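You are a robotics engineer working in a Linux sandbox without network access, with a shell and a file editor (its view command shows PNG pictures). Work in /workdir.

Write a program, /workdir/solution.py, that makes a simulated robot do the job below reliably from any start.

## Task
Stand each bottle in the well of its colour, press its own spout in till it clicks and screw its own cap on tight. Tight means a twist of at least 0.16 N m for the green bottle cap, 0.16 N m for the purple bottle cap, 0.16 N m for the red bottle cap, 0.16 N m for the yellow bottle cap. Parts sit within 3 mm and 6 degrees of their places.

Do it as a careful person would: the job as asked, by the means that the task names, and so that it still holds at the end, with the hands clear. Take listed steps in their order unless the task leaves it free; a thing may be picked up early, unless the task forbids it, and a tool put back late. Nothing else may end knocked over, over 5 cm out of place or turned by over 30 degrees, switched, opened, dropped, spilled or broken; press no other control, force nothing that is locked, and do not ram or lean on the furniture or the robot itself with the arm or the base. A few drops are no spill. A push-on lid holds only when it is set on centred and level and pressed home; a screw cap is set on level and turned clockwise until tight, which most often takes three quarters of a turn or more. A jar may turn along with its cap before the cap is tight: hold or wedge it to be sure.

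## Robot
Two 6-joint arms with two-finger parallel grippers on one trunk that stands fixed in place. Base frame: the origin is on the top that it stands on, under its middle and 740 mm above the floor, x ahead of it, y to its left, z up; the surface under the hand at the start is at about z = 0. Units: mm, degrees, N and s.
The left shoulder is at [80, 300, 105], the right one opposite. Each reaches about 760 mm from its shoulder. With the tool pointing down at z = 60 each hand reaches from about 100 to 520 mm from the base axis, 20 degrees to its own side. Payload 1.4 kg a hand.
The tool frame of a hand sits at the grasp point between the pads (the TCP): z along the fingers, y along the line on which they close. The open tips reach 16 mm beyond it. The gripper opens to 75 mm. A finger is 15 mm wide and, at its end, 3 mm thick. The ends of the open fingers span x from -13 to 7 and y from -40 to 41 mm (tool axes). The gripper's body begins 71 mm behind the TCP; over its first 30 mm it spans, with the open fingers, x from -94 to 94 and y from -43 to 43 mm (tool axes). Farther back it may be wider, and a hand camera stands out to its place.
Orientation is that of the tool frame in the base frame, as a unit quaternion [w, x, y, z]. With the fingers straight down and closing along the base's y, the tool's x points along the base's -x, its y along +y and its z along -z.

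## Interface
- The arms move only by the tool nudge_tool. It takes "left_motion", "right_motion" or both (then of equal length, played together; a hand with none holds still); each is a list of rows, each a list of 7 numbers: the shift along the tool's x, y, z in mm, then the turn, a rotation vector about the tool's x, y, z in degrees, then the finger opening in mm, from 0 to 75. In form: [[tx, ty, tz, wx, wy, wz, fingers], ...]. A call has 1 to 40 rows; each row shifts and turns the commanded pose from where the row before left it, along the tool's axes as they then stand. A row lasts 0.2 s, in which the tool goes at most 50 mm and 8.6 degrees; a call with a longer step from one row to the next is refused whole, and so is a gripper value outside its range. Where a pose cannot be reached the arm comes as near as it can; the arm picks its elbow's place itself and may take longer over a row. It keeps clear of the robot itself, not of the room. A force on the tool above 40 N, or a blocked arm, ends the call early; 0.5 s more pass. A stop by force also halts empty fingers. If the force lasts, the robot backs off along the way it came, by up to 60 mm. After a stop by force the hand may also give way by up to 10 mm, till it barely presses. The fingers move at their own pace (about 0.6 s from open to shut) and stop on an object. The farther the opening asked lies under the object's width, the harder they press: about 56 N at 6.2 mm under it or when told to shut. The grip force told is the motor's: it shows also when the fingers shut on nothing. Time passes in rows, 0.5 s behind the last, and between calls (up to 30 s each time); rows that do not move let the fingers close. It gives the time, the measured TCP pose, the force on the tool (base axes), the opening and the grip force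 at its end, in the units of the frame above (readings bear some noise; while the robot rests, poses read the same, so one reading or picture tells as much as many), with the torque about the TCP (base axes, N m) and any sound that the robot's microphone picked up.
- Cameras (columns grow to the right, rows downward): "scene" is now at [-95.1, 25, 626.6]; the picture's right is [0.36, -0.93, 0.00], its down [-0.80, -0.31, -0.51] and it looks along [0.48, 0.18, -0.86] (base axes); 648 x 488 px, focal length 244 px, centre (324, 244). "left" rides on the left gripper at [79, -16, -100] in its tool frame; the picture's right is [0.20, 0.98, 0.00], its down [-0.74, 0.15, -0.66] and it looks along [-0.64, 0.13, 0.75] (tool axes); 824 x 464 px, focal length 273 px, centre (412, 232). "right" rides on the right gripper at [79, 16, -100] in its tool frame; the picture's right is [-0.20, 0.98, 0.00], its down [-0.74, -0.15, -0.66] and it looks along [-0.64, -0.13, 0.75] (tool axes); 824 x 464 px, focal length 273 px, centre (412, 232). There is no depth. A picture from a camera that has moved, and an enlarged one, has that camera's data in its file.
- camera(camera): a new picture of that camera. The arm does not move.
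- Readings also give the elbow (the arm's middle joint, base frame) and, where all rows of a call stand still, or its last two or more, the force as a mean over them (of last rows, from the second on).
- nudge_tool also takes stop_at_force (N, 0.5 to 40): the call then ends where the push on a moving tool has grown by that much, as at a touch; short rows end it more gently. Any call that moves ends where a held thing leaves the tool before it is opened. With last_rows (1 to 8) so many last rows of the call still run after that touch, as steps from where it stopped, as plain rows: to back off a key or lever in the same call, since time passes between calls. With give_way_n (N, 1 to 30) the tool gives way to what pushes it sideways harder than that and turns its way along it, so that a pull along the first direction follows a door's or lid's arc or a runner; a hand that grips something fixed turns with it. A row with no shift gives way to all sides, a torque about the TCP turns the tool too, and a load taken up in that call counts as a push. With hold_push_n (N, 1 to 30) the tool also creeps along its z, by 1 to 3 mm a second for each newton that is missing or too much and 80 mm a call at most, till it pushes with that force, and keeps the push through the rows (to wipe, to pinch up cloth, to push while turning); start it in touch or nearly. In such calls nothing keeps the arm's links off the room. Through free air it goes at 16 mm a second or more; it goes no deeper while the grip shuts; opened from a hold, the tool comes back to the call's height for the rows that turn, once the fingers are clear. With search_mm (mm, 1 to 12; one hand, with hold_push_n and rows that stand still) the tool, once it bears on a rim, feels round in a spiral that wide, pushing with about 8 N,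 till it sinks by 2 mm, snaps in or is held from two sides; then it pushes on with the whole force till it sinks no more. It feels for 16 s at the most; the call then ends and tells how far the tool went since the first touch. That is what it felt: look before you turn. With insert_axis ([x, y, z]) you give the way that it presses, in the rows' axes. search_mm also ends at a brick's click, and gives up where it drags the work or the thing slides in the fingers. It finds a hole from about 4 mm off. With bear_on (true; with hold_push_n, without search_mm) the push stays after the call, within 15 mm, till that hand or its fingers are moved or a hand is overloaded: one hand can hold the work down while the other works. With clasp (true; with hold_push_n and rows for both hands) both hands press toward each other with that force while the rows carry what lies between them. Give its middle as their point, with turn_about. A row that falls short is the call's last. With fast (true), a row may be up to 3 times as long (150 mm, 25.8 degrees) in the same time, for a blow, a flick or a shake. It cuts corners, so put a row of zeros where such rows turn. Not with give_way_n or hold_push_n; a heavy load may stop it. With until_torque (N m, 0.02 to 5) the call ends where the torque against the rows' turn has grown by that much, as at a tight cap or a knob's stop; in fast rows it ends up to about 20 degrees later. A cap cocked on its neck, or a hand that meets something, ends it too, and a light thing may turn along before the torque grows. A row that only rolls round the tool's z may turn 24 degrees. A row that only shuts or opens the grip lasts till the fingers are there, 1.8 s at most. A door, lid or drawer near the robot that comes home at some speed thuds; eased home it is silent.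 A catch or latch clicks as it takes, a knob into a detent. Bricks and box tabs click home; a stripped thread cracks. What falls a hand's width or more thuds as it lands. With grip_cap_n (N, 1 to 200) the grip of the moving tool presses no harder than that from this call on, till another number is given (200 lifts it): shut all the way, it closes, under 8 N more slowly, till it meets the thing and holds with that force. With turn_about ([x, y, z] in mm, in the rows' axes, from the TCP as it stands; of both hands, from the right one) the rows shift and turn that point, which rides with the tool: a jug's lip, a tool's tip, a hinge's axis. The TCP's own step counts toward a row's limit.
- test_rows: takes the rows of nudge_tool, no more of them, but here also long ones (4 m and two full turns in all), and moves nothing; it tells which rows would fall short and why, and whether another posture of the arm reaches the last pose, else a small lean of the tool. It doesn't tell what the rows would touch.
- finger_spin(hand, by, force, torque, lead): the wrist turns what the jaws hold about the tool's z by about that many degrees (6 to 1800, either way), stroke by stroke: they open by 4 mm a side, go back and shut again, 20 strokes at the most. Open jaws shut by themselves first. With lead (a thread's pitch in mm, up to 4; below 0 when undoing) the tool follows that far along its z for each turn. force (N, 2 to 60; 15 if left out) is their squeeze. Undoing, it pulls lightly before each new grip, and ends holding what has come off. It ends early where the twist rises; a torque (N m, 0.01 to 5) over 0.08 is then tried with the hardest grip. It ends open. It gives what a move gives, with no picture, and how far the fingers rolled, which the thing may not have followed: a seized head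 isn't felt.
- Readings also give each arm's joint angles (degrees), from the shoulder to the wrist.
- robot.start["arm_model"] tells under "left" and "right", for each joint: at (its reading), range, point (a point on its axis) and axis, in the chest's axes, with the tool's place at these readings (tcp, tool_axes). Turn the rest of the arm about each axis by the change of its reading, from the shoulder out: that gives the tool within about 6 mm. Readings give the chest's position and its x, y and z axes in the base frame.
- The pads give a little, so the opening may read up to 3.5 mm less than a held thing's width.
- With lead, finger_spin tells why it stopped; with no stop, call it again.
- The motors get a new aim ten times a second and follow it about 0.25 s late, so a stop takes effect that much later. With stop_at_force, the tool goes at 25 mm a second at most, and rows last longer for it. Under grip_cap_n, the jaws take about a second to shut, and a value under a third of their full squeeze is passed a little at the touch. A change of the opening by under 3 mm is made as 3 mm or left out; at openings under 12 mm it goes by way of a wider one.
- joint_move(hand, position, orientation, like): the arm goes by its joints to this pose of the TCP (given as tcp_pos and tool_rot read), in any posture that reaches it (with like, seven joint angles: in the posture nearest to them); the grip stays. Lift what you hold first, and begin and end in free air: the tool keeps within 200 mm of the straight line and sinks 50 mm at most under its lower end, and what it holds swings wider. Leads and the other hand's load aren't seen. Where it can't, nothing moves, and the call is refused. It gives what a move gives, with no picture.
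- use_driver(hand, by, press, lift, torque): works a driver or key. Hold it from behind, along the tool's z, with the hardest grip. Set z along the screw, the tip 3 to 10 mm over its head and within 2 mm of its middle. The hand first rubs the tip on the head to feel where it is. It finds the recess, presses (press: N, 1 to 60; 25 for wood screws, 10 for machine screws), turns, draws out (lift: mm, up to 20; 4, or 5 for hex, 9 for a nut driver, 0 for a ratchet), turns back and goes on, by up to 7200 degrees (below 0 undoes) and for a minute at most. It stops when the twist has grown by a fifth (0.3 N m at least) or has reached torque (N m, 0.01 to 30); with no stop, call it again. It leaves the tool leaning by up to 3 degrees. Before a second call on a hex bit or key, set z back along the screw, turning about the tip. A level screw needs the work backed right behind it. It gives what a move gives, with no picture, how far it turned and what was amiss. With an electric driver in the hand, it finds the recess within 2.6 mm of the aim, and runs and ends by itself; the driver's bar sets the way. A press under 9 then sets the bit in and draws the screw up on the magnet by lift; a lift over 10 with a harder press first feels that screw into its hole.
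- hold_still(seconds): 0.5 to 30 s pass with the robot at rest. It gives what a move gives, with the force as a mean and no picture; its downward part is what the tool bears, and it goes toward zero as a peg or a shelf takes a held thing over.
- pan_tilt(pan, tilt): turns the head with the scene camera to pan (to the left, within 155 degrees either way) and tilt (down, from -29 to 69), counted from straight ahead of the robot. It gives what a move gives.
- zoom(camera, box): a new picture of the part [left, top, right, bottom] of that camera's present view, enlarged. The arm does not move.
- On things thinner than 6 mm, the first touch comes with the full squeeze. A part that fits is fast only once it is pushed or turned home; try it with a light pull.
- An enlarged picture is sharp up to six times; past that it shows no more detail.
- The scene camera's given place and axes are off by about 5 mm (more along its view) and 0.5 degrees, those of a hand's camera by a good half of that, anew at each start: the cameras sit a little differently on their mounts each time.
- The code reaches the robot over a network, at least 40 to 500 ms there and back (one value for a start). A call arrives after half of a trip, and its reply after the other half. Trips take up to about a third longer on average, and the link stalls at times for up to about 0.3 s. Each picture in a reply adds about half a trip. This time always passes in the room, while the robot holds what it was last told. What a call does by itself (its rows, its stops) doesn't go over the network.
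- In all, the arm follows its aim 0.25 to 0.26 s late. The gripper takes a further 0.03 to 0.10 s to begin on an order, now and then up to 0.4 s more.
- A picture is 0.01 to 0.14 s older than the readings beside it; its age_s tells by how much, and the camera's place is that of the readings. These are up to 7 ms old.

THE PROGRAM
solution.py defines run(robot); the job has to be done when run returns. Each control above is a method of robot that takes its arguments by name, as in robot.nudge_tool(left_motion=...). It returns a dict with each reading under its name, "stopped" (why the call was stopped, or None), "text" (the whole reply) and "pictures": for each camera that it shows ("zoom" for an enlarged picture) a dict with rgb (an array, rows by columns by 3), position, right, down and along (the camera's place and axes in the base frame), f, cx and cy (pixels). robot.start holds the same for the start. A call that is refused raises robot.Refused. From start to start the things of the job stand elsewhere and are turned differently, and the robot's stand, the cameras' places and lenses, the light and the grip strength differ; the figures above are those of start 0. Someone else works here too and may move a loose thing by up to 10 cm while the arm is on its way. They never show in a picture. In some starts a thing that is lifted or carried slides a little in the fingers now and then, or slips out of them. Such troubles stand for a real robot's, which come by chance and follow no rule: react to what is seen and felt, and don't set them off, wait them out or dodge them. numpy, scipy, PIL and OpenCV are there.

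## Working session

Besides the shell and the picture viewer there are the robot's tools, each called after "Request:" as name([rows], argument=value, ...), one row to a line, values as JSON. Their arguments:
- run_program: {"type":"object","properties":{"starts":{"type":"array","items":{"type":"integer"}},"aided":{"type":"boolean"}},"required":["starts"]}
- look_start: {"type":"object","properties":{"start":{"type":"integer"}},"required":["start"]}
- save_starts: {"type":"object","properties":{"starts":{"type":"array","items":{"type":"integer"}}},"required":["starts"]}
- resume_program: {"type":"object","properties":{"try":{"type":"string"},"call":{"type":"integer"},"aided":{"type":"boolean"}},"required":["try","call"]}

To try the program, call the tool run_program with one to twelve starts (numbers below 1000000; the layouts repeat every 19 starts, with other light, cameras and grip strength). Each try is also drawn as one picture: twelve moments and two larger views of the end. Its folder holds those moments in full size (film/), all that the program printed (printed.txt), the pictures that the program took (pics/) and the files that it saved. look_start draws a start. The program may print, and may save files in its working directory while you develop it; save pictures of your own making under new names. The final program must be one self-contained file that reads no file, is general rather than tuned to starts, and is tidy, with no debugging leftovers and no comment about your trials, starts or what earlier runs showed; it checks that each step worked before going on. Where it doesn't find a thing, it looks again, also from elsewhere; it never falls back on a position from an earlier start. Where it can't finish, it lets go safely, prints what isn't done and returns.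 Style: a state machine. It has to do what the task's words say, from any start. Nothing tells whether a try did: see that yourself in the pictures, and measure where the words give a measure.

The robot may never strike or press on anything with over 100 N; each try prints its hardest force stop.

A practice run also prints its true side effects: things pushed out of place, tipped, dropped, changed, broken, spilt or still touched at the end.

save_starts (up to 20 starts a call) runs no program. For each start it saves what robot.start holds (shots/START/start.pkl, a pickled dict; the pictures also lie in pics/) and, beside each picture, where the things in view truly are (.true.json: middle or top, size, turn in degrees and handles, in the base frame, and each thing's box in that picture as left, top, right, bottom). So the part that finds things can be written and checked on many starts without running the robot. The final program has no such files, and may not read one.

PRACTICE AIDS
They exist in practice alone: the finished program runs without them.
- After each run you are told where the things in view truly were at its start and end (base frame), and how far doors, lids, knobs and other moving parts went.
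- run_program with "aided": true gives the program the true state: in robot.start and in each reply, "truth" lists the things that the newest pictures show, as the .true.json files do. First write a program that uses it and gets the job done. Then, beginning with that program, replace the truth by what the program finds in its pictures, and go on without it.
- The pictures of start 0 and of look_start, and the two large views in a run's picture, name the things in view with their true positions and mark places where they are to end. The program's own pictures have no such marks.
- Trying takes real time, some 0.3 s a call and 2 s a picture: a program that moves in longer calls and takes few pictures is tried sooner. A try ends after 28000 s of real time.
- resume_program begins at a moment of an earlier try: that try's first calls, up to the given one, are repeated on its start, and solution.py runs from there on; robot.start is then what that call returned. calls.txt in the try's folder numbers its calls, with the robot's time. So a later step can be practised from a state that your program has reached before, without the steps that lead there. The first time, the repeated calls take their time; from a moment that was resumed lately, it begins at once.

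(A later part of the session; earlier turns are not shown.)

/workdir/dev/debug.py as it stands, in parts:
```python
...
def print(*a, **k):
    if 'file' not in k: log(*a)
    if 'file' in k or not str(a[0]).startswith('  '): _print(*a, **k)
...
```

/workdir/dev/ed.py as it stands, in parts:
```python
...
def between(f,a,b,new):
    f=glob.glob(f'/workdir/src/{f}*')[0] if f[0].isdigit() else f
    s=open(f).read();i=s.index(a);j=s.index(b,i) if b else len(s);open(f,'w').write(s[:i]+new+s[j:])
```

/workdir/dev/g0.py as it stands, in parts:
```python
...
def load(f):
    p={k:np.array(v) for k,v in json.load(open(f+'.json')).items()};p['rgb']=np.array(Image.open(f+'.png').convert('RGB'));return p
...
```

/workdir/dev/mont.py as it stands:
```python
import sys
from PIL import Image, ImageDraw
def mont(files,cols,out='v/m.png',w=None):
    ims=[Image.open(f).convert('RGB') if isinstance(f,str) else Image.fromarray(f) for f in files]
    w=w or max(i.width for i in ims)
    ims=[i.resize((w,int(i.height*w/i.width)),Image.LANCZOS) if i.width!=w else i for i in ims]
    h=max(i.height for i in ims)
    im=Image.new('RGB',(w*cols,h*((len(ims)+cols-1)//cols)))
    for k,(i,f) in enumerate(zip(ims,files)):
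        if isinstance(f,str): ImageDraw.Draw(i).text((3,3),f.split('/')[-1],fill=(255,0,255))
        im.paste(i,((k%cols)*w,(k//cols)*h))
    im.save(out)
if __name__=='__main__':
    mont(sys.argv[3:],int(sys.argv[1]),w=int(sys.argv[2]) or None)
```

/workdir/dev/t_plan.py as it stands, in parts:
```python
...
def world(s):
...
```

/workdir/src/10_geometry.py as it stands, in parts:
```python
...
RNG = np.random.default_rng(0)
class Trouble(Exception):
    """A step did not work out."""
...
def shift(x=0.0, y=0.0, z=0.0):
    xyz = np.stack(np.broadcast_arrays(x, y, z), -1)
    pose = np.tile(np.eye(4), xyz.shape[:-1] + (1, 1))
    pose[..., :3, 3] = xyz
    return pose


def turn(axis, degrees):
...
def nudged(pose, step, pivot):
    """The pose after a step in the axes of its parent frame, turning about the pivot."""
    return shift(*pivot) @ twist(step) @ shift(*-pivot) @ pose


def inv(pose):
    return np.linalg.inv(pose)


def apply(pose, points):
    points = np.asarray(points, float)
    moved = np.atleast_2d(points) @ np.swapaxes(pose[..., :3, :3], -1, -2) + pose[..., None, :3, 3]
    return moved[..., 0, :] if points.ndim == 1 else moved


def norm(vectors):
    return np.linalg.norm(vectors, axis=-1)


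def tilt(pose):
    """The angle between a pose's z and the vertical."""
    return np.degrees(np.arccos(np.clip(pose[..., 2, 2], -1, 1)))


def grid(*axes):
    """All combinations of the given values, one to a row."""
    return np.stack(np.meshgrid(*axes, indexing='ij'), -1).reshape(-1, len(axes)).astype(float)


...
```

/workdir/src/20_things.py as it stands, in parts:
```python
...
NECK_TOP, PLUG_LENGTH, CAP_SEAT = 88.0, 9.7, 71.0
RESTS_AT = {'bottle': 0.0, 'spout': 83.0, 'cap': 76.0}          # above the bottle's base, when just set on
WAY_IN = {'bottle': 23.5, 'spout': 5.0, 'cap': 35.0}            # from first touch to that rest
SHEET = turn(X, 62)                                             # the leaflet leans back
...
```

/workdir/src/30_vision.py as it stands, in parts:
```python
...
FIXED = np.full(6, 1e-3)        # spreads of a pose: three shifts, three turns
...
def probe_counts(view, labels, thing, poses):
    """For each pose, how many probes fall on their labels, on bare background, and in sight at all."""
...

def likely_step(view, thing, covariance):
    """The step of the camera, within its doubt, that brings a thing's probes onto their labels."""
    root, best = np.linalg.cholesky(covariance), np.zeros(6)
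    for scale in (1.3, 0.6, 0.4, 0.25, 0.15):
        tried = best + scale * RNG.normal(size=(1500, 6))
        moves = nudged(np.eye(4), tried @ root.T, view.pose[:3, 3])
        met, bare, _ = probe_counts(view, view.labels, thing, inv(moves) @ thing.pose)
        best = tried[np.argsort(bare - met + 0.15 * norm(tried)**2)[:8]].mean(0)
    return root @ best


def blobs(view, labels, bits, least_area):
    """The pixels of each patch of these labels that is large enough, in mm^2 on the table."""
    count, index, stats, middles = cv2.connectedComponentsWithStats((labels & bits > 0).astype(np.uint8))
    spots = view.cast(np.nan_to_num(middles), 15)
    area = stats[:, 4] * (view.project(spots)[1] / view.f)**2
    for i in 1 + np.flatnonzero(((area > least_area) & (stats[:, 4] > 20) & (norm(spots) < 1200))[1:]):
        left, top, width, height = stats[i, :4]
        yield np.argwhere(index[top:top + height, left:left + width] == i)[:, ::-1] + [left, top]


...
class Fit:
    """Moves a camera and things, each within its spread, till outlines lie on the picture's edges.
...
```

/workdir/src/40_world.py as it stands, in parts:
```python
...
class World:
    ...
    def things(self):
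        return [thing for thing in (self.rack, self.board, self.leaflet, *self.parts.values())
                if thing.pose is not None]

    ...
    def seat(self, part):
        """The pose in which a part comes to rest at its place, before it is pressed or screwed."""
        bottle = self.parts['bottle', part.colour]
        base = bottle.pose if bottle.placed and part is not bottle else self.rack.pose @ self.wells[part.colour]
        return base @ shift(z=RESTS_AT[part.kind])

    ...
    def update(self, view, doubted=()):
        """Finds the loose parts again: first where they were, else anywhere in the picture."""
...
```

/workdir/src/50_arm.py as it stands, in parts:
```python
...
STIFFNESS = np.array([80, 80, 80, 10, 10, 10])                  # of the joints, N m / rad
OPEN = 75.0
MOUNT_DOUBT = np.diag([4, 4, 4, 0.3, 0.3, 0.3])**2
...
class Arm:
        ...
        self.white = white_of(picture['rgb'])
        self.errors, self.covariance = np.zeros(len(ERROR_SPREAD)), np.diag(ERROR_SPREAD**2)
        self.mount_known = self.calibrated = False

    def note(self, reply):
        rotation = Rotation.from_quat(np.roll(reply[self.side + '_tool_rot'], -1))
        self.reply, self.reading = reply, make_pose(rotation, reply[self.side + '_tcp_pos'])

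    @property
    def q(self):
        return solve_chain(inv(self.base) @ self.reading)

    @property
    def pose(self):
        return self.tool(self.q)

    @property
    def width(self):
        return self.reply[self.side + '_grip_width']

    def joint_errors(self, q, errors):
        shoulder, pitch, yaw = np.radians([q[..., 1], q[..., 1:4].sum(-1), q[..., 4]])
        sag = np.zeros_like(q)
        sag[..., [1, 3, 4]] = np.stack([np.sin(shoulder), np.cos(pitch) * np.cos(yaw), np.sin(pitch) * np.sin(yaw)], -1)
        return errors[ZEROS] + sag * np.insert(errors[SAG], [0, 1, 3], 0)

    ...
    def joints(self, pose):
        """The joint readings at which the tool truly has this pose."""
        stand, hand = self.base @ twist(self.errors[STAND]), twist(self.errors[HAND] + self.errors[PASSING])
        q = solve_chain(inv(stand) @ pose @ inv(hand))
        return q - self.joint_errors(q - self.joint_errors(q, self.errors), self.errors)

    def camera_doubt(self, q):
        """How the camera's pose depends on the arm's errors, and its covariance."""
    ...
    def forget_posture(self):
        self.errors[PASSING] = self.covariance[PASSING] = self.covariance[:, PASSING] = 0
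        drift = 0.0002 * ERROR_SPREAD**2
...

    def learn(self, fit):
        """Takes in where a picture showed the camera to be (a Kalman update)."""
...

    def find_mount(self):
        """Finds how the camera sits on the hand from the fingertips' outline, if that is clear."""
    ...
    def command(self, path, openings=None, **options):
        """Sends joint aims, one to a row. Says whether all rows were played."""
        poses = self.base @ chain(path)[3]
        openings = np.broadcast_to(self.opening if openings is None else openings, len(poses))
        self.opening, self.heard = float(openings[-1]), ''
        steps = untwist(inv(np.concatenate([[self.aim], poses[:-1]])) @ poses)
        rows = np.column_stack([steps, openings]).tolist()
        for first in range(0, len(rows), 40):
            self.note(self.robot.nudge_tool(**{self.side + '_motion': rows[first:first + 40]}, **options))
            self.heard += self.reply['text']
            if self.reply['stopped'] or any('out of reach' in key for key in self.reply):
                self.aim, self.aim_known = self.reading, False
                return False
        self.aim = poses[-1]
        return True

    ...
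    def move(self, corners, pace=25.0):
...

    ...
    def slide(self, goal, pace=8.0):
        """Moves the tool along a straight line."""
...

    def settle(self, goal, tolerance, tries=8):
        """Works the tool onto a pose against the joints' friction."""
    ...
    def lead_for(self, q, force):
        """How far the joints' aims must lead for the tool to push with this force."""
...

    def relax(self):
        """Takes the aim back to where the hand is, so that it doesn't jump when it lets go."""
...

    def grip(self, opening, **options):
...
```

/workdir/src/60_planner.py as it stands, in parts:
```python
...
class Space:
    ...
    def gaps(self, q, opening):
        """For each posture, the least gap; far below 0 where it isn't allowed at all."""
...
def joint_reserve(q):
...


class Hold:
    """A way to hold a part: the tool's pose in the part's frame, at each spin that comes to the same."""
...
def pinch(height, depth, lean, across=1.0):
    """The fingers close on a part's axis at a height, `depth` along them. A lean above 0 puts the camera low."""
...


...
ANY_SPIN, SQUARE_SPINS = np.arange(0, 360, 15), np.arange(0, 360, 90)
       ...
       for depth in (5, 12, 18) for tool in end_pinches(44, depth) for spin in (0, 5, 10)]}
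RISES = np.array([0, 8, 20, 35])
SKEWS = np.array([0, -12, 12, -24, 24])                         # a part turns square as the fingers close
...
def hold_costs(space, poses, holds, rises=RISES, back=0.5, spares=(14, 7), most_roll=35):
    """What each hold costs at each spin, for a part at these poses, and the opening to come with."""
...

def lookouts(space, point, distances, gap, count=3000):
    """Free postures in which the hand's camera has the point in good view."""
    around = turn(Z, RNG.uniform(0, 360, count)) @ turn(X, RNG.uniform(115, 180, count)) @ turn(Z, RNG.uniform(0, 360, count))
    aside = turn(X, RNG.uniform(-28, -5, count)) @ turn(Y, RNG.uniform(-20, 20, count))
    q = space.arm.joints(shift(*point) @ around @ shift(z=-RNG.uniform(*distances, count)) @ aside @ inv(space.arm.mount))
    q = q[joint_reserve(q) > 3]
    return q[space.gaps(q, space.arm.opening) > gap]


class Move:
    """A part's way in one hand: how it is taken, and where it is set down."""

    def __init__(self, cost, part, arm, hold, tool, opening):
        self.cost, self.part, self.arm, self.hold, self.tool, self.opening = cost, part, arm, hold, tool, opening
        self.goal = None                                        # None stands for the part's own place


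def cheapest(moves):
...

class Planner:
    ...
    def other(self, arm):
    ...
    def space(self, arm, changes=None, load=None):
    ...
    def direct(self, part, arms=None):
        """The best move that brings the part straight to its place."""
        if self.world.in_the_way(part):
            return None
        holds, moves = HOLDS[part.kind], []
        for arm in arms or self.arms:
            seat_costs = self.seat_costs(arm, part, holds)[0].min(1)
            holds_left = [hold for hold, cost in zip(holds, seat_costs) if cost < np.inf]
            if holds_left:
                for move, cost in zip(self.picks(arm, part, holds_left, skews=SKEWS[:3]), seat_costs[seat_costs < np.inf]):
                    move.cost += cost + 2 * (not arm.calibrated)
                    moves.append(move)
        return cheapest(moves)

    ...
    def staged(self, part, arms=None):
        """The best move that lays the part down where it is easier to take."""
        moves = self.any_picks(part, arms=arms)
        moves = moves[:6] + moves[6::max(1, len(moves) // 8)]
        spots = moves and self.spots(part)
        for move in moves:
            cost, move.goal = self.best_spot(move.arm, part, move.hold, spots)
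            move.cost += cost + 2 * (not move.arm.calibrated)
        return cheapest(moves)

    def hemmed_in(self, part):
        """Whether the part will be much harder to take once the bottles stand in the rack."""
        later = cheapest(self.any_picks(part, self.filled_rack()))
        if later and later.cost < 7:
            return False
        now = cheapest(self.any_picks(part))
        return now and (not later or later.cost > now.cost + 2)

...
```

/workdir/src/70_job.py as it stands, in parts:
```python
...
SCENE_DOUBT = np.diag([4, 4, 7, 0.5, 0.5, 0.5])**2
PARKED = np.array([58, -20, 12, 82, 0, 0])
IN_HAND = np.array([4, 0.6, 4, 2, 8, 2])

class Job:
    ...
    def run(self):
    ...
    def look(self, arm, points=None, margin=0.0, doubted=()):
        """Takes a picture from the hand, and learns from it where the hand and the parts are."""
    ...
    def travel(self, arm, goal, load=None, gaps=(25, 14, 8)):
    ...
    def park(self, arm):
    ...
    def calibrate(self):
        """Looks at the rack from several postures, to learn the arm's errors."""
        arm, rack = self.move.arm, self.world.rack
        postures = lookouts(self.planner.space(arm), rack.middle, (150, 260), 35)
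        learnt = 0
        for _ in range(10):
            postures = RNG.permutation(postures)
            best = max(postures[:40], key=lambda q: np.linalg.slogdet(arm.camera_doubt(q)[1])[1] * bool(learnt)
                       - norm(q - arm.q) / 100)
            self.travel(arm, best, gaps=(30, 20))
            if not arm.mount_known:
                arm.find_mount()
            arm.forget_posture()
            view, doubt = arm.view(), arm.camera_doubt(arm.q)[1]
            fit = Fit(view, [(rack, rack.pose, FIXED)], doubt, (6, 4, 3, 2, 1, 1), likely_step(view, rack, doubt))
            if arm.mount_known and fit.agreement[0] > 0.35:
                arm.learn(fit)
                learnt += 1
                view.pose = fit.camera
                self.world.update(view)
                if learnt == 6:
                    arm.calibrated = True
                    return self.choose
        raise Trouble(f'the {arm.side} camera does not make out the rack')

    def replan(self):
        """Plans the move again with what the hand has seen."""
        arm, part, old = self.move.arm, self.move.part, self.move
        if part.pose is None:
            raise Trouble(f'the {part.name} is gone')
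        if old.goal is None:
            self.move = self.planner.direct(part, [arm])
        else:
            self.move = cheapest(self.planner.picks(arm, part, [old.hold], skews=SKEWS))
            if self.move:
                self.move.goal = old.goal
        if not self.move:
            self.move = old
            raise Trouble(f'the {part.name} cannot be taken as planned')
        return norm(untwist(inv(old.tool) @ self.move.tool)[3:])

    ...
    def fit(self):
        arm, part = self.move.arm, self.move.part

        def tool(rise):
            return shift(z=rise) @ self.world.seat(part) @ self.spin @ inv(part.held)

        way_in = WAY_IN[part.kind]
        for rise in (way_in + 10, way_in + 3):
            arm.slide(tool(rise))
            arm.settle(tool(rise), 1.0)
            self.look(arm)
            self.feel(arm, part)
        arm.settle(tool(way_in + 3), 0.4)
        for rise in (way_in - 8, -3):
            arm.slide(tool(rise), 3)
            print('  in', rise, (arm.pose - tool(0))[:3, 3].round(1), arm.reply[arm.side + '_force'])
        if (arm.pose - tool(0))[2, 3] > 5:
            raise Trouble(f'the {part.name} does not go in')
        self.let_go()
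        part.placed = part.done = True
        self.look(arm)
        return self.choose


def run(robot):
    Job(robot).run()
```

View /workdir/v/m.png

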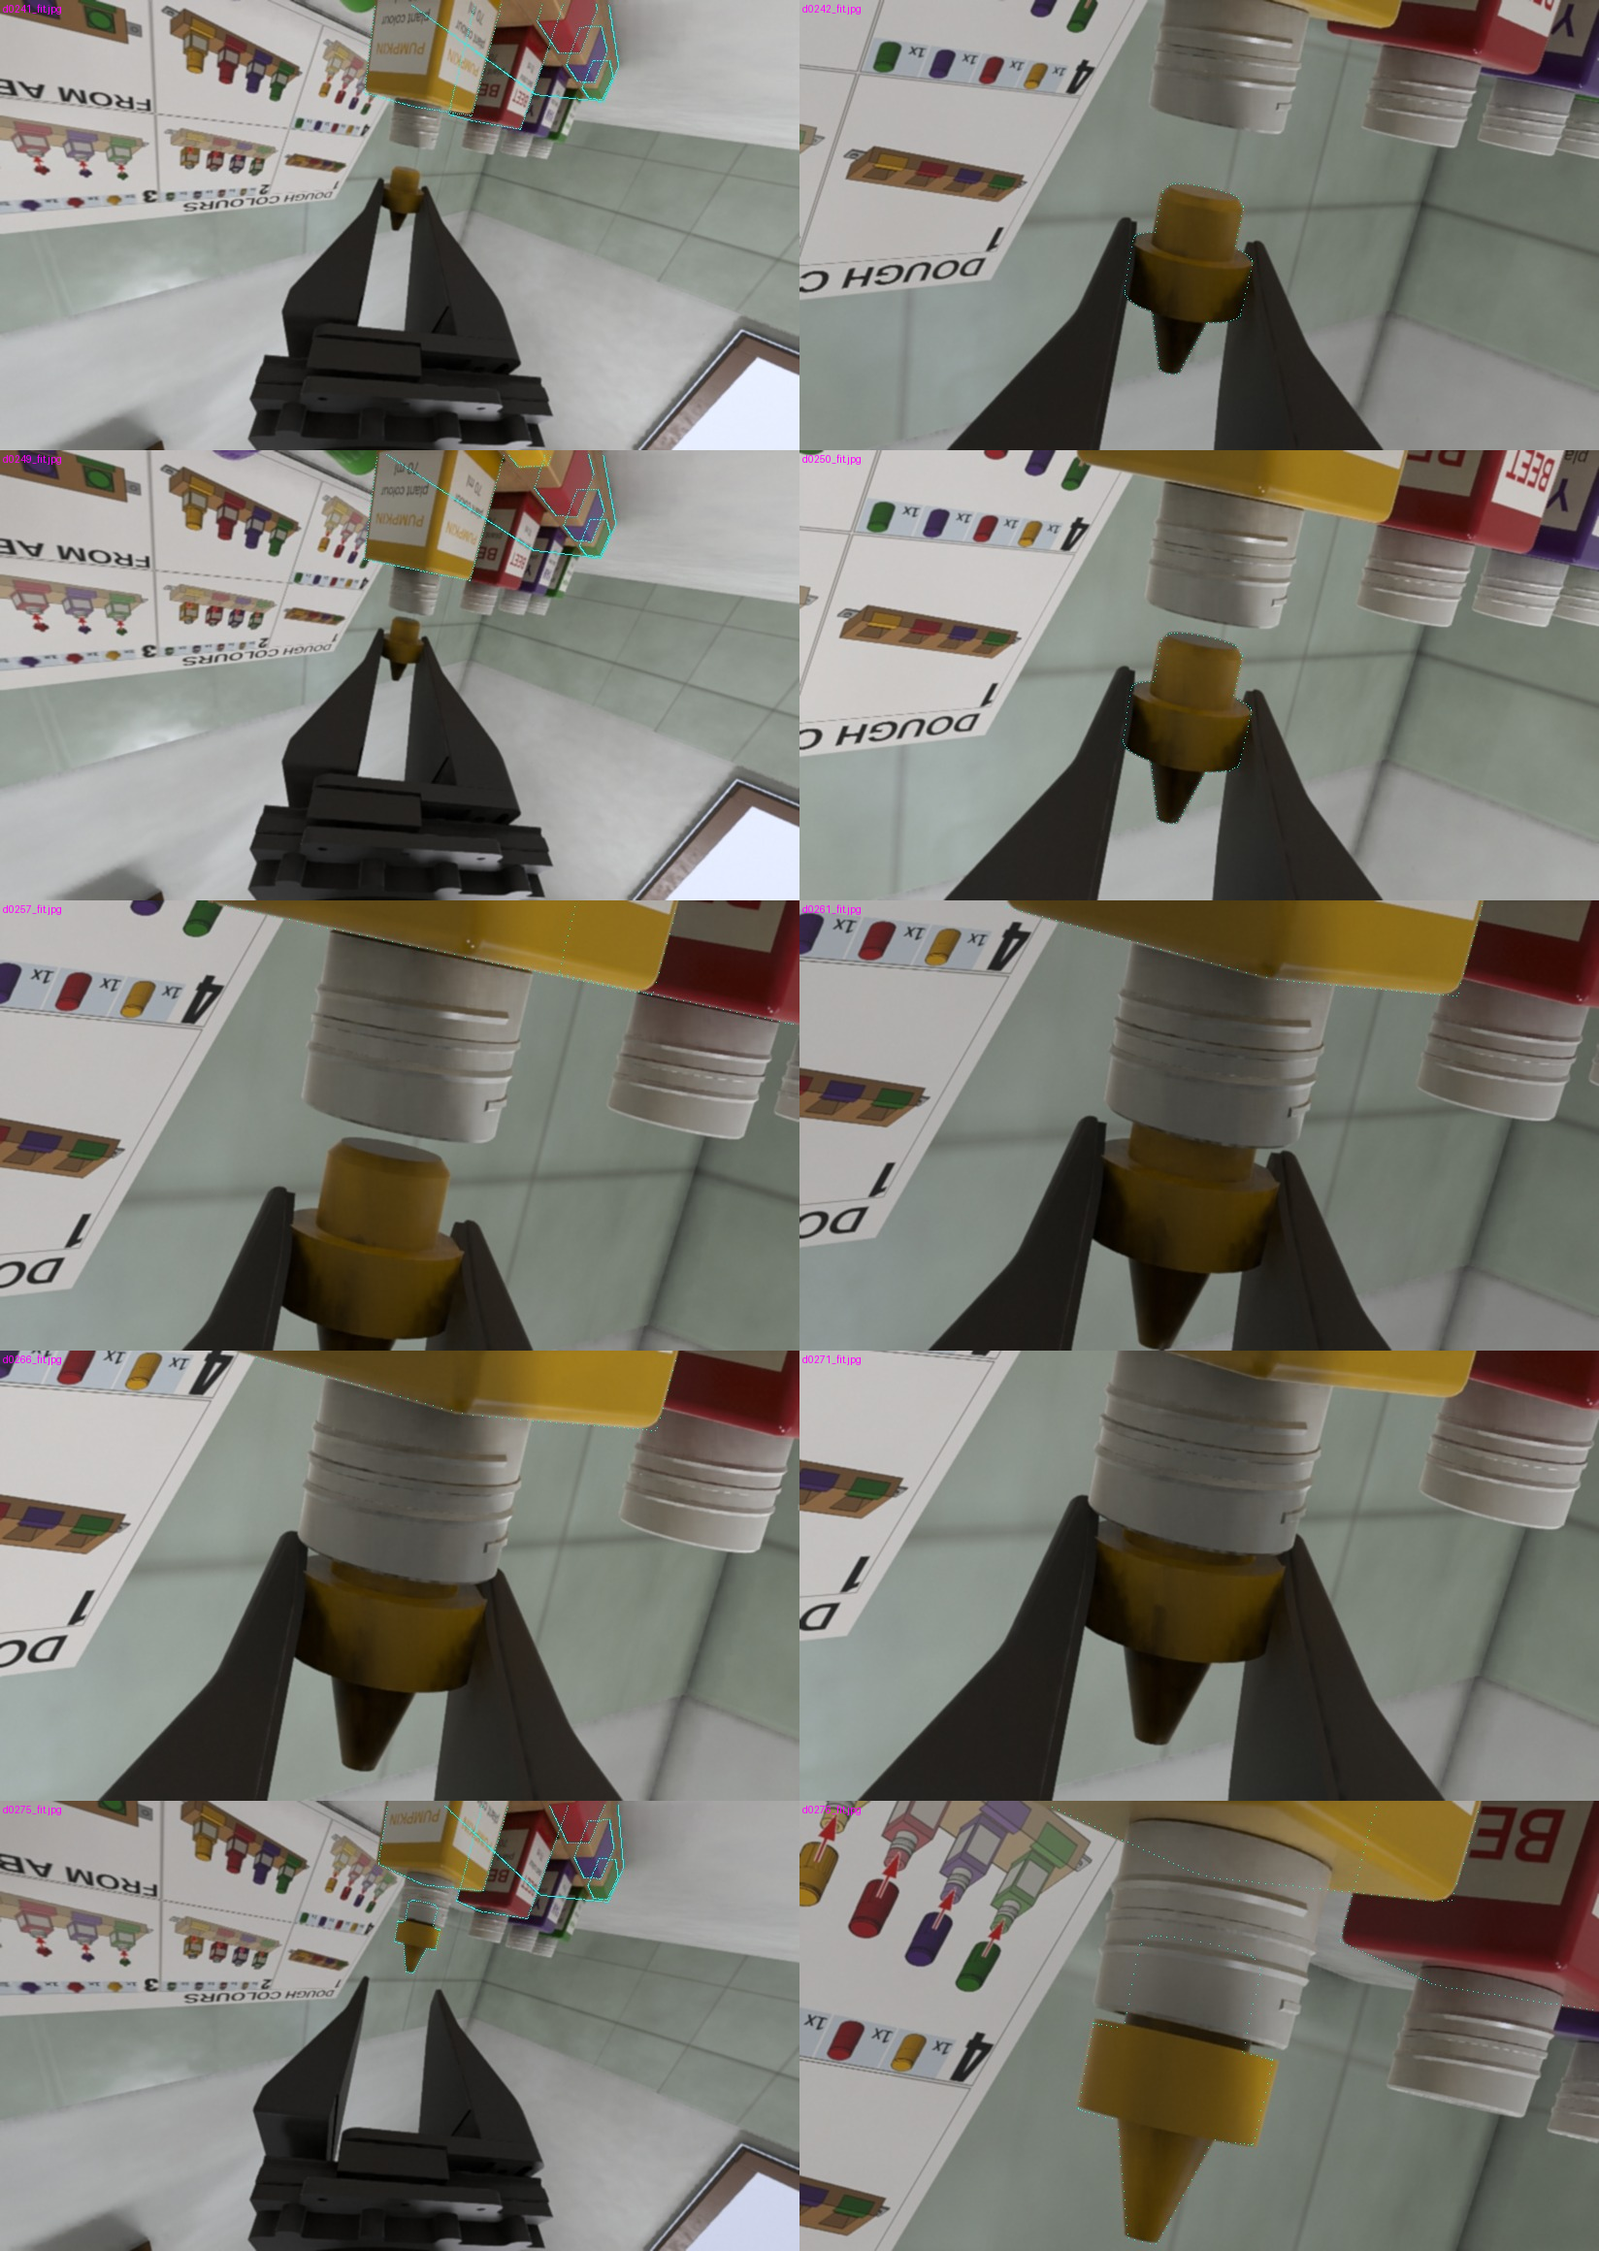

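```bash
cd /workdir && python - <<'E'
from dev.ed import *
sub('20',"'spout': 83.0,","'spout': 80.0,");sub('20',"'spout': 5.0,","'spout': 8.0,")
sub('60',"RISES = np","""PRESS_HOLDS = [Hold(0, pinch(18.8, 16, lean, 3), ANY_SPIN, abs(lean - 10) / 5) for lean in range(5, 36, 5)]
SCREW_HOLDS = [Hold(32, pinch(28, 4, lean), ANY_SPIN, abs(lean - 15) / 10) for lean in range(10, 41, 5)]
RISES = np""")
sub('60',"    def hemmed_in(",'''    def pressing(self, spout):
        """The best way to come down on a spout's flange from above."""
        moves = []
        for arm in self.arms:
            costs, _ = hold_costs(self.space(arm, {spout: None}), spout.pose, PRESS_HOLDS, RISES[:3], 0, (13,))
            for hold, row in zip(PRESS_HOLDS, costs):
                moves.append(Move(row.min() + hold.cost + self.effort(arm), spout, arm, hold,
                                  spout.pose @ hold.tools[row.argmin()], 13))
        return cheapest(moves)

    def screwing(self, cap):
        """The best way to turn a cap in strokes; the move's tool is at the start of one."""
        moves = []
        for arm in self.arms:
            costs, _ = hold_costs(self.space(arm, {cap: None}), cap.pose, SCREW_HOLDS, np.array([-6, 8, 25]), 0, (12,))
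            for steps in (2, 4, 6):
                worst = np.max([np.roll(costs, step, 1) for step in range(steps + 1)], 0)
                for hold, row in zip(SCREW_HOLDS, worst):
                    moves.append(Move(row.min() + hold.cost + self.effort(arm) + 12 / steps, cap, arm, hold,
                                      cap.pose @ hold.tools[row.argmin()], 44))
                    moves[-1].stroke = steps * ANY_SPIN[1]
        return cheapest(moves)

    def effort(self, arm):
        return 2 * (not arm.calibrated) + arm.parked

    def hemmed_in(''')
sub('60',"cost + 2 * (not arm.calibrated)","cost + self.effort(arm)")
sub('60',"cost + 2 * (not move.arm.calibrated)","cost + self.effort(move.arm)")
sub('50',"    def joint_errors",'''    @property
    def parked(self):
        return np.abs(self.q[1:] - PARKED[1:]).max() < 5

    def joint_errors''')
sub('50',"OPEN = 75.0","PARKED = np.array([58, -20, 12, 82, 0, 0])\nOPEN = 75.0")
sub('70',"PARKED = np.array([58, -20, 12, 82, 0, 0])\n","")
between('70',"        part.placed = part.done = True","def run(robot)",'''        part.placed, part.pose = True, self.world.seat(part) @ self.spin
        self.look(arm)
        if part.kind == 'bottle':
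            part.done = True
            return self.choose
        return self.press if part.kind == 'spout' else self.screw

    def come_over(self, move):
        """Brings the hand over a part that sits at its place, and gives the tool's pose on it."""
        if not move:
            raise Trouble('the part is out of reach from above')
        self.move, arm, part = move, move.arm, move.part
        on_part = inv(part.pose) @ move.tool
        self.park(self.planner.other(arm))
        self.travel(arm, arm.joints(shift(z=22) @ move.tool))
        arm.grip(move.opening)
        self.look(arm)
        self.look(arm, part.middle, 50)
        return part.pose @ on_part

    def press(self):
        tool = self.come_over(self.planner.pressing(self.move.part))
        arm, spout = self.move.arm, self.move.part
        for rise in (16, 4):
            arm.slide(shift(z=rise) @ tool)
            arm.settle(shift(z=rise) @ tool, 0.7)
        arm.slide(shift(z=-2) @ tool, 3)
        q = arm.q
        print('pitch', tilt(tool) - 90, q, (arm.pose - tool)[:3, 3])
        self.look(arm, spout.middle, 25)
        for force in (8, 12, 16, 20, 24, 28, 32, 36, 40):
            arm.command([q + arm.lead_for(q, [0, 0, -force])] * 3)
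            print(force, (arm.pose - tool)[:3, 3], arm.reply[arm.side + '_mean force'], arm.reply['stopped'])
            if 'click' in arm.heard:
                print(arm.heard[-300:])
                break
        self.look(arm, spout.middle, 25)
        arm.relax()
        arm.slide(shift(z=22) @ tool)
        spout.pose = spout.pose @ shift(z=-1.7)
        self.look(arm, spout.middle, 25)
        print(G['truth'][spout.name])
        spout.done = True
        return self.choose

    def screw(self):
        return None


''')
E
python build.py --resume 010 231 --stop "state=='fit' and job.move.part.kind=='cap'"
```

```text
['/workdir/runs/010_start6/s0231_fit.pkl']
```

Request:
resume_program(try="010_start6", call=231, aided=true)

```text
start 6: the program ran to its end; ended at 435 s after 76 calls; force stops 0; side effects: none; picture: runs/012_start6/film.png
truly, at the start (base frame, mm): green bottle middle [322.0, 231.0, 44.0], turned 0.0 degrees; purple bottle middle [478.0, 83.0, 44.0], turned -38.0 degrees; red bottle middle [545.0, 312.0, 44.0], turned 97.0 degrees; yellow bottle middle [409.0, 260.0, 44.0], turned 141.0 degrees; green spout middle [300.0, -222.0, 11.0], turned 7.0 degrees; green bottle cap middle [389.0, 27.0, 16.0], turned -162.0 degrees; purple spout middle [219.0, -102.0, 11.0], turned 131.0 degrees; purple bottle cap middle [429.0, -47.0, 16.0], turned -40.0 degrees; red spout middle [292.0, 182.0, 11.0], turned -36.0 degrees; red bottle cap middle [363.0, -82.0, 16.0], turned 87.0 degrees; yellow spout middle [52.0, 86.0, 11.0], turned -175.0 degrees; yellow bottle cap middle [232.0, -184.0, 16.0], turned 7.0 degrees; bottle leaflet middle [567.0, -130.0, 133.0], turned -134.0 degrees; spout board middle [140.0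, -13.0, 8.0], turned -135.0 degrees
truly, at the end (base frame, mm): green bottle middle [492.0, 226.0, 52.0], turned -45.0 degrees; purple bottle middle [442.0, 175.0, 52.0], turned -45.0 degrees; red bottle middle [390.0, 124.0, 52.0], turned 46.0 degrees; yellow bottle middle [338.0, 73.0, 52.0], turned 135.0 degrees; green spout middle [300.0, -222.0, 11.0], turned 7.0 degrees; green bottle cap middle [389.0, 27.0, 16.0], turned -162.0 degrees; purple spout middle [219.0, -102.0, 11.0], turned 131.0 degrees; purple bottle cap middle [429.0, -47.0, 16.0], turned -40.0 degrees; red spout middle [292.0, 182.0, 11.0], turned -36.0 degrees; red bottle cap middle [363.0, -82.0, 16.0], turned 87.0 degrees; yellow spout middle [338.0, 73.0, 102.0], turned 178.0 degrees; yellow bottle cap middle [232.0, -184.0, 16.0], turned 7.0 degrees; bottle leaflet middle [567.0, -130.0, 133.0], turned -134.0 degrees; spout board middle [140.0, -13.0, 8.0], turned -135.0 degrees
pitch 79.55487853117498 [-39.   16.1  -5.2  65.3  -4.6   2.8] [ 0.3 -0.5  0.4]
8 [ 0.2 -0.1 -1.2] [0.55, -0.02, 7.95] None
12 [-0.5  0.3 -2.2] [-0.01, 0.21, 9.57] None
16 [ 0.1  1.  -3. ] [-1.04, 0.92, 13.28] None
20 [ 0.3  0.2 -3.8] [-1.58, 1.01, 16.01] None
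24 [ 0.  -0.2 -4.9] [0.4, 0.25, 21.56] None
28 [-0.6  0.6 -6.4] [-0.92, 0.98, 23.19] None
32 [-1.   1.2 -9.9] [-0.63, 0.66, 25.67] None
36 [ -1.7   0.6 -11.3] [-0.57, 0.65, 29.06] None
40 [ -1.6   0.5 -11.9] [-0.98, 1.28, 32.49] None
{'name': 'yellow spout', 'centre': [338.0, 73.0, 102.0], 'size': [21.0, 21.0, 32.0], 'yaw': 178.0, 'tilt': 0, 'foot_top_z': [86.0, 118.0]}
calibrate: the right camera does not make out the rack
calls 307 done gb pb rb yb ys
```

```bash
cd /workdir && R=runs/012_start6; cut -c1-160 $R/log.txt | tail -32; python - <<'E'
import pickle
t=pickle.load(open('runs/012_start6/trace.pkl','rb'))
base=set(t[0][3])
for n,h,kw,r in t:
    k=set(r)-base
    if k-{'left_mean force','right_mean force'}: print(n,{a:r[a] for a in k if 'allow' not in a and 'mean' not in a})
print([r['text'] for n,h,kw,r in t if n in(275,)][:1])
E
grep -a -i -c click $R/*.txt; ls $R | tr '\n' ' '
```

```text
[255] == press t=0 cpu=1
[258] fit [-0.1  0.1  0.3  0.  -0.1 -0. ] [0.3 0.2 0.2] rack:0.73 green bottle:0.26 purple bottle:0.26 red bottle:0.25 yellow bottle:0.63 green cap:0.55 purple 
[259] fit [-0.1  0.1  0.   0.  -0.1 -0. ] [0.4 0.4 0.3] rack:0.67 red bottle:0.36 yellow bottle:0.92 green cap:0.65 purple cap:0.61 red cap:0.94 yellow spout:0.
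[270] pitch 79.55487853117498 [-39.   16.1  -5.2  65.3  -4.6   2.8] [ 0.3 -0.5  0.4]
[271] fit [ 0.5  0.2  0.2  0.  -0.  -0. ] [0.5 0.5 0.5] yellow bottle:1.04 purple cap:0.69 yellow spout:0.57
[272] 8 [ 0.2 -0.1 -1.2] [0.55, -0.02, 7.95] None
[273] 12 [-0.5  0.3 -2.2] [-0.01, 0.21, 9.57] None
[274] 16 [ 0.1  1.  -3. ] [-1.04, 0.92, 13.28] None
[275] SOUND heard snap
[275] 20 [ 0.3  0.2 -3.8] [-1.58, 1.01, 16.01] None
[276] 24 [ 0.  -0.2 -4.9] [0.4, 0.25, 21.56] None
[277] 28 [-0.6  0.6 -6.4] [-0.92, 0.98, 23.19] None
[278] 32 [-1.   1.2 -9.9] [-0.63, 0.66, 25.67] None
[279] 36 [ -1.7   0.6 -11.3] [-0.57, 0.65, 29.06] None
[280] 40 [ -1.6   0.5 -11.9] [-0.98, 1.28, 32.49] None
[281] fit [-0. -0.  0.  0.  0.  0.] [0.7 0.7 0.6] 
[284] fit [-0.2 -0.   0.1  0.   0.  -0. ] [0.6 0.6 0.6] yellow bottle:1.10 green cap:0.68 yellow spout:0.72
[284] {'name': 'yellow spout', 'centre': [338.0, 73.0, 102.0], 'size': [21.0, 21.0, 32.0], 'yaw': 178.0, 'tilt': 0, 'foot_top_z': [86.0, 118.0]}
[284] == choose t=0 cpu=1
[286] fit [-0.5 -0.   0.7 -0.1 -0.3 -0. ] [1.2 1.2 1.1] rack:0.42 board:0.53 green bottle:0.23 purple bottle:0.22 red bottle:0.21 yellow bottle:0.27 green cap:0
[286] == calibrate t=0 cpu=2
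[289] fit [ 3.6 -3.8  0.6 -0.7  2.3 -0.8] [0.5 0.7 0.5] rack:0.57
[291] fit [-7.6  9.2  4.7  0.7  1.3  1.1] [2.9 1.4 2.5] rack:0.11
[293] fit [-0.2  7.5  0.8  1.3  2.8  2.6] [2.6 1.2 2.8] rack:0.13
[295] fit [-5.5  8.9  3.6  0.9  1.7  1.5] [2.8 1.3 2.2] rack:0.12
[297] fit [0.6 7.2 0.7 1.3 2.8 2.6] [2.3 1.  2.4] rack:0.13
[299] fit [-8.1 11.8  7.4  0.8  0.1 -0.5] [2.3 1.3 2. ] rack:0.14
[301] fit [-0.5  7.5  0.8  1.3  2.7  2.6] [2.7 1.2 3.1] rack:0.13
[303] fit [-20.5   8.5  -2.7   3.4  -0.9  -0.6] [1.5 1.1 1.8] rack:0.11
[305] fit [2.  7.  0.9 1.3 2.9 2.7] [2.  1.3 2.3] rack:0.13
[307] fit [-3.2  7.2 -5.   3.7  2.3  2.5] [1.7 1.3 1.9] rack:0.09
[307] calibrate: the right camera does not make out the rack
275 {'heard': 'snap'}
287 {}
290 {}
292 {}
294 {}
296 {}
298 {}
300 {}
302 {}
304 {}
306 {}
["time: 393.1\nleft_tcp_pos: [331.9, 65.3, 123.3]\nleft_tool_rot: [0.097, 0.358, 0.926, -0.074]\nleft_force: [-1.5, 1.3, 15.1]\nleft_mean force: [-1.58, 1.01, 16.01]\nleft_moment: [0.19, 0.02, -0.02]\nleft_grip_width: 12.6\nleft_finger_force: 0.1\nleft_joint angles: [39.0, 16.4, 0.0, 85.5, 64.9, 85.4, -2.7]\nleft_elbow: [132.9, 239.9, 357.8]\nright_tcp_pos: [157.7, -458.6, 204.5]\nright_tool_rot: [0.122, 0.481, 0.866, -0.068]\nright_force: [-0.1, 0.0, 0.6]\nright_mean force: [0.01, 0.23, 0.07]\nright_moment: [-0.02, 0.0, 0.02]\nright_grip_width: 75.0\nright_finger_force: 0.1\nright_joint angles: [-58.4, -20.2, 0.0, 101.9, 82.4, 89.9, -0.3]\nright_elbow: [23.1, -239.1, 353.0]\nleft joints allow a turn about the tool's z of: [120.0, -120.0]\nchest position: [0.1, -0.1, 105.1]\nchest axes: [[1.0, 0.0, 0.0002], [0.0, 1.0, 0.0], [-0.0002, 0.0, 1.0]]\nhead pan, tilt: [6.4, 52.3]\nheard: snap"]
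runs/012_start6/calls.txt:0
runs/012_start6/log.txt:0
runs/012_start6/printed.txt:0
calls.txt d0234_fit.jpg d0235_fit.jpg d0240_fit.jpg d0241_fit.jpg d0255_fit.jpg d0258_fit.jpg d0259_fit.jpg d0271_fit.jpg d0281_fit.jpg d0284_fit.jpg d0286_fit.jpg d0289_fit.jpg d0291_fit.jpg d0293_fit.jpg d0295_fit.jpg d0297_fit.jpg d0299_fit.jpg d0301_fit.jpg d0303_fit.jpg d0305_fit.jpg d0307_fit.jpg film film.png log.txt pics printed.txt s0231_fit.pkl s0255_press.pkl s0284_choose.pkl s0286_calibrate.pkl solution.py trace.pkl 
```

```bash
cd /workdir && R=runs/012_start6; python dev/mont.py 2 700 $R/d0259_fit.jpg $R/d0281_fit.jpg $R/d0289_fit.jpg $R/d0291_fit.jpg $R/d0299_fit.jpg $R/d0307_fit.jpg
```

```text
(no output)
```

View /workdir/v/m.png

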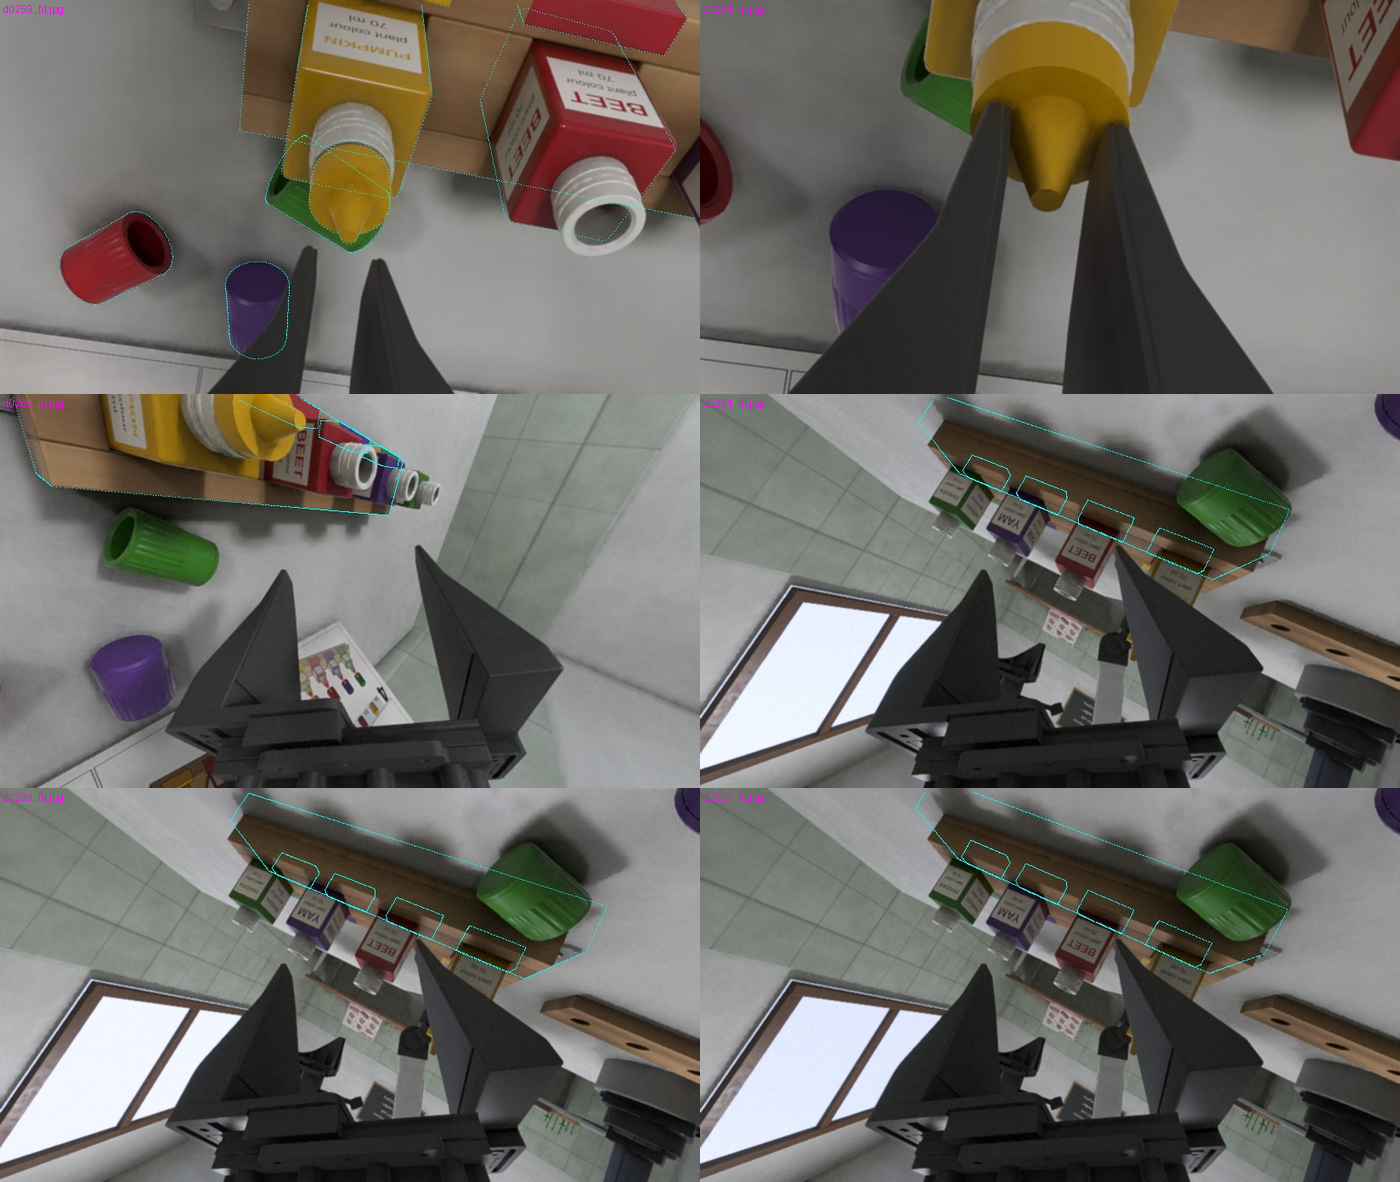

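```bash
cd /workdir && python - <<'E'
from dev.ed import *
between('30',"def likely_step","def blobs",'''def likely_step(view, things, covariance):
    """The step of the camera, within its doubt, that brings the things' probes onto their labels."""
    root, best = np.linalg.cholesky(covariance), np.zeros(6)
    for scale in (1.3, 0.6, 0.4, 0.25, 0.15):
        tried = best + scale * RNG.normal(size=(800, 6))
        moves = inv(nudged(np.eye(4), tried @ root.T, view.pose[:3, 3]))
        costs = 0.15 * norm(tried)**2
        for thing in things:
            met, bare, _ = probe_counts(view, view.labels, thing, moves @ thing.pose)
            costs += (bare - met) * (0.3 if thing.colour else 1)
        best = tried[np.argsort(costs)[:6]].mean(0)
    return root @ best


''')
between('60',"def lookouts","class Move",'''def lookouts(space, points, gap, count=4000):
    """Free postures in which the hand's camera looks down on one of the points."""
    around = turn(Z, RNG.uniform(0, 360, count)) @ turn(X, RNG.uniform(128, 180, count)) @ turn(Z, RNG.uniform(0, 360, count))
    aside = turn(X, RNG.uniform(-28, -10, count)) @ turn(Y, RNG.uniform(-20, 20, count))
    cameras = shift(*RNG.choice(points, count).T) @ around @ shift(z=-RNG.uniform(150, 330, count)) @ aside
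    q = space.arm.joints(cameras @ inv(space.arm.mount))
    q = q[joint_reserve(q) > 3]
    return q[space.gaps(q, OPEN) > gap]


''')
between('70',"        postures = lookouts(","    def replan",'''        postures = lookouts(self.planner.space(arm), apply(rack.pose, grid([-60, 0, 60], [0], [20])), 35)
        self.park(self.planner.other(arm))
        learnt = 0
        for choice in np.array_split(postures, 10) if len(postures) >= 10 else ():
            best = max(choice[:30], key=lambda q: np.linalg.slogdet(arm.camera_doubt(q)[1])[1] * bool(learnt)
                       - norm(q - arm.q) / 100)
            self.travel(arm, best, gaps=(30, 20))
            if not arm.mount_known:
                arm.find_mount()
            arm.forget_posture()
            view, doubt = arm.view(apply(rack.pose, rack.shape.pieces[0]), 60), arm.camera_doubt(arm.q)[1]
            first = likely_step(view, [thing for thing in self.world.things() if thing is not self.world.leaflet], doubt)
            fit = Fit(view, [(rack, rack.pose, FIXED)], doubt, (6, 4, 3, 2, 1, 1), first)
            if arm.mount_known and fit.agreement[0] > 0.35:
                arm.learn(fit)
                learnt += 1
                view.pose = fit.camera
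                self.world.update(view)
                if learnt == 6:
                    arm.calibrated = True
                    return self.choose
        raise Trouble(f'the {arm.side} camera does not make out the rack')

''')
between('70',"        print('pitch'","def run(robot)",'''        for force in (14, 19, 24, 29, 34):
            arm.command([q + arm.lead_for(q, [0, 0, -force])] * 3)
            spout.done = 'snap' in arm.heard
            if spout.done or arm.reply['stopped']:
                break
        print('  press', force, arm.reply[arm.side + '_mean force'], (arm.pose - tool)[:3, 3])
        arm.relax()
        arm.slide(shift(z=22) @ tool)
        if not spout.done:
            raise Trouble(f'the {spout.name} did not click')
        spout.pose = spout.pose @ shift(z=-1.7)
        return self.choose

    def screw(self):
        return None


''')
sub('50',"self.heard += self.reply['text']","self.heard += self.reply.get('heard') or ''")
E
python build.py --resume 012 284 --stop "state=='fit' and job.move.part.kind=='cap'"
```

```text
['/workdir/runs/012_start6/s0284_choose.pkl']
```

Request:
resume_program(try="012_start6", call=284, aided=true)

```text
start 6: the program ran to its end; ended at 512 s after 63 calls; force stops 0; side effects: paste purple spout is still touched; picture: runs/013_start6/film.png
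truly, at the start (base frame, mm): green bottle middle [322.0, 231.0, 44.0], turned 0.0 degrees; purple bottle middle [478.0, 83.0, 44.0], turned -38.0 degrees; red bottle middle [545.0, 312.0, 44.0], turned 97.0 degrees; yellow bottle middle [409.0, 260.0, 44.0], turned 141.0 degrees; green spout middle [300.0, -222.0, 11.0], turned 7.0 degrees; green bottle cap middle [389.0, 27.0, 16.0], turned -162.0 degrees; purple spout middle [219.0, -102.0, 11.0], turned 131.0 degrees; purple bottle cap middle [429.0, -47.0, 16.0], turned -40.0 degrees; red spout middle [292.0, 182.0, 11.0], turned -36.0 degrees; red bottle cap middle [363.0, -82.0, 16.0], turned 87.0 degrees; yellow spout middle [52.0, 86.0, 11.0], turned -175.0 degrees; yellow bottle cap middle [232.0, -184.0, 16.0], turned 7.0 degrees; bottle leaflet middle [567.0, -130.0, 133.0], turned -134.0 degrees; spout board middle [140.0, -13.0, 8.0], turned -135.0 degrees
truly, at the end (base frame, mm): green bottle middle [492.0, 226.0, 52.0], turned -45.0 degrees; purple bottle middle [442.0, 175.0, 52.0], turned -45.0 degrees; red bottle middle [390.0, 124.0, 52.0], turned 46.0 degrees; purple spout middle [445.0, 177.0, 112.0], turned -164.0 degrees; red spout middle [292.0, 182.0, 11.0], turned -36.0 degrees; red bottle cap middle [363.0, -82.0, 16.0], turned 87.0 degrees; yellow spout middle [338.0, 73.0, 102.0], turned 178.0 degrees; yellow bottle cap middle [232.0, -184.0, 16.0], turned 7.0 degrees; bottle leaflet middle [567.0, -130.0, 133.0], turned -134.0 degrees; spout board middle [140.0, -13.0, 8.0], turned -135.0 degrees
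fit: the purple spout does not go in
calls 347 done gb pb rb yb ys
```

```bash
cd /workdir && R=runs/013_start6; cut -c1-200 $R/log.txt | tail -32; python dev/mont.py 2 700 $(ls $R/d*.jpg | tail -4) $R/film/$(ls $R/film | tail -1)
```

```text
[284] == choose t=0 cpu=0
[286] fit [-0.9 -0.1 -0.2 -0.1 -0.3  0. ] [1.1 1.2 0.9] rack:0.43 board:0.65 green bottle:0.23 purple bottle:0.22 red bottle:0.21 yellow bottle:0.29 green cap:0.88 purple cap:0.93 red cap:0.88 yellow 
[286] == calibrate t=0 cpu=1
[289] fit [-0.4 -1.4  0.4 -0.8  1.2 -1.6] [1.7 2.  1.5] rack:0.35
[291] fit [-1.  -3.3  0.4 -0.7  1.7 -1.5] [0.8 0.9 0.5] rack:0.37
[293] fit [-0.6 -1.3 -1.2 -0.   0.2  0.6] [0.6 0.7 0.3] rack:0.62
[295] fit [ 0.1 -3.   0.6 -0.5  0.  -0. ] [0.5 0.5 0.9] rack:0.32
[297] fit [-1.5 -1.9 -1.9 -0.2 -0.2  0.1] [0.5 0.5 0.3] rack:0.62
[299] fit [-1.4  1.8  1.6 -0.1  0.2  0.4] [0.3 0.3 0.3] rack:0.62
[301] fit [-0.   0.  -0.6  0.1  0.   0. ] [0.7 0.6 0.4] rack:0.38
[303] fit [-1.  -0.5  0.2 -0.1  0.1 -0.1] [0.5 0.5 0.5] rack:0.33
[305] fit [ 0.5 -1.  -1.9 -0.   0.3 -0. ] [0.5 0.5 0.2] rack:0.52
[305] == choose t=0 cpu=3
[308] fit [-1.2  0.1 -0.2 -0.1 -0.4  0. ] [1.1 1.2 1. ] rack:0.44 board:0.65 green bottle:0.23 purple bottle:0.22 red bottle:0.21 yellow bottle:0.28 green cap:0.88 purple cap:0.93 red cap:0.89 yellow 
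[308] == approach purple spout right  cost 6.4 w20.4 o34.4 pitch 78 t=0 cpu=4
[310] fit [ 0.   0.1  0.8 -0.  -0.2 -0. ] [1.1 1.  0.6] board:0.98 green cap:0.82 purple cap:0.84 red cap:0.82 yellow cap:0.91 green spout:0.95 purple spout:0.92
[313] fit [-0.  -0.  -0.2 -0.  -0.   0. ] [1.2 1.1 0.6] purple spout:0.99
[313] == grasp purple spout right  cost 5.4 w20.4 o34.4 pitch 79 t=0 cpu=5
[328] fit [ 0. -0. -0.  0.  0.  0.] [0. 0. 0.] purple spout:0.63[-0.3  0.   0.2]
[328] == carry t=0 cpu=5
[329] == fit t=495 cpu=5
[333] fit [ 1.  -0.9  1.6 -0.  -0.  -0.1] [0.8 0.7 0.4] green bottle:0.33 purple bottle:0.40
[334] fit [-0. -0.  0.  0.  0.  0.] [0. 0. 0.] purple spout:0.62[ 0.4  0.1 -1. ]
[336] fit [ 0.1 -0.   0.3  0.  -0.  -0. ] [0.7 0.7 0.5] green bottle:0.27 purple bottle:0.35
[337] fit [-0. -0.  0.  0. -0.  0.] [0. 0. 0.] purple spout:0.44[ 0.4  0.2 -1. ]
[346]   in 0.0 [0.4 0.6 7.1] [0.7, -0.3, 1.1]
[347]   in -3 [0.2 1.1 7. ] [-0.7, -1.2, 1.7]
[347] fit: the purple spout does not go in
```

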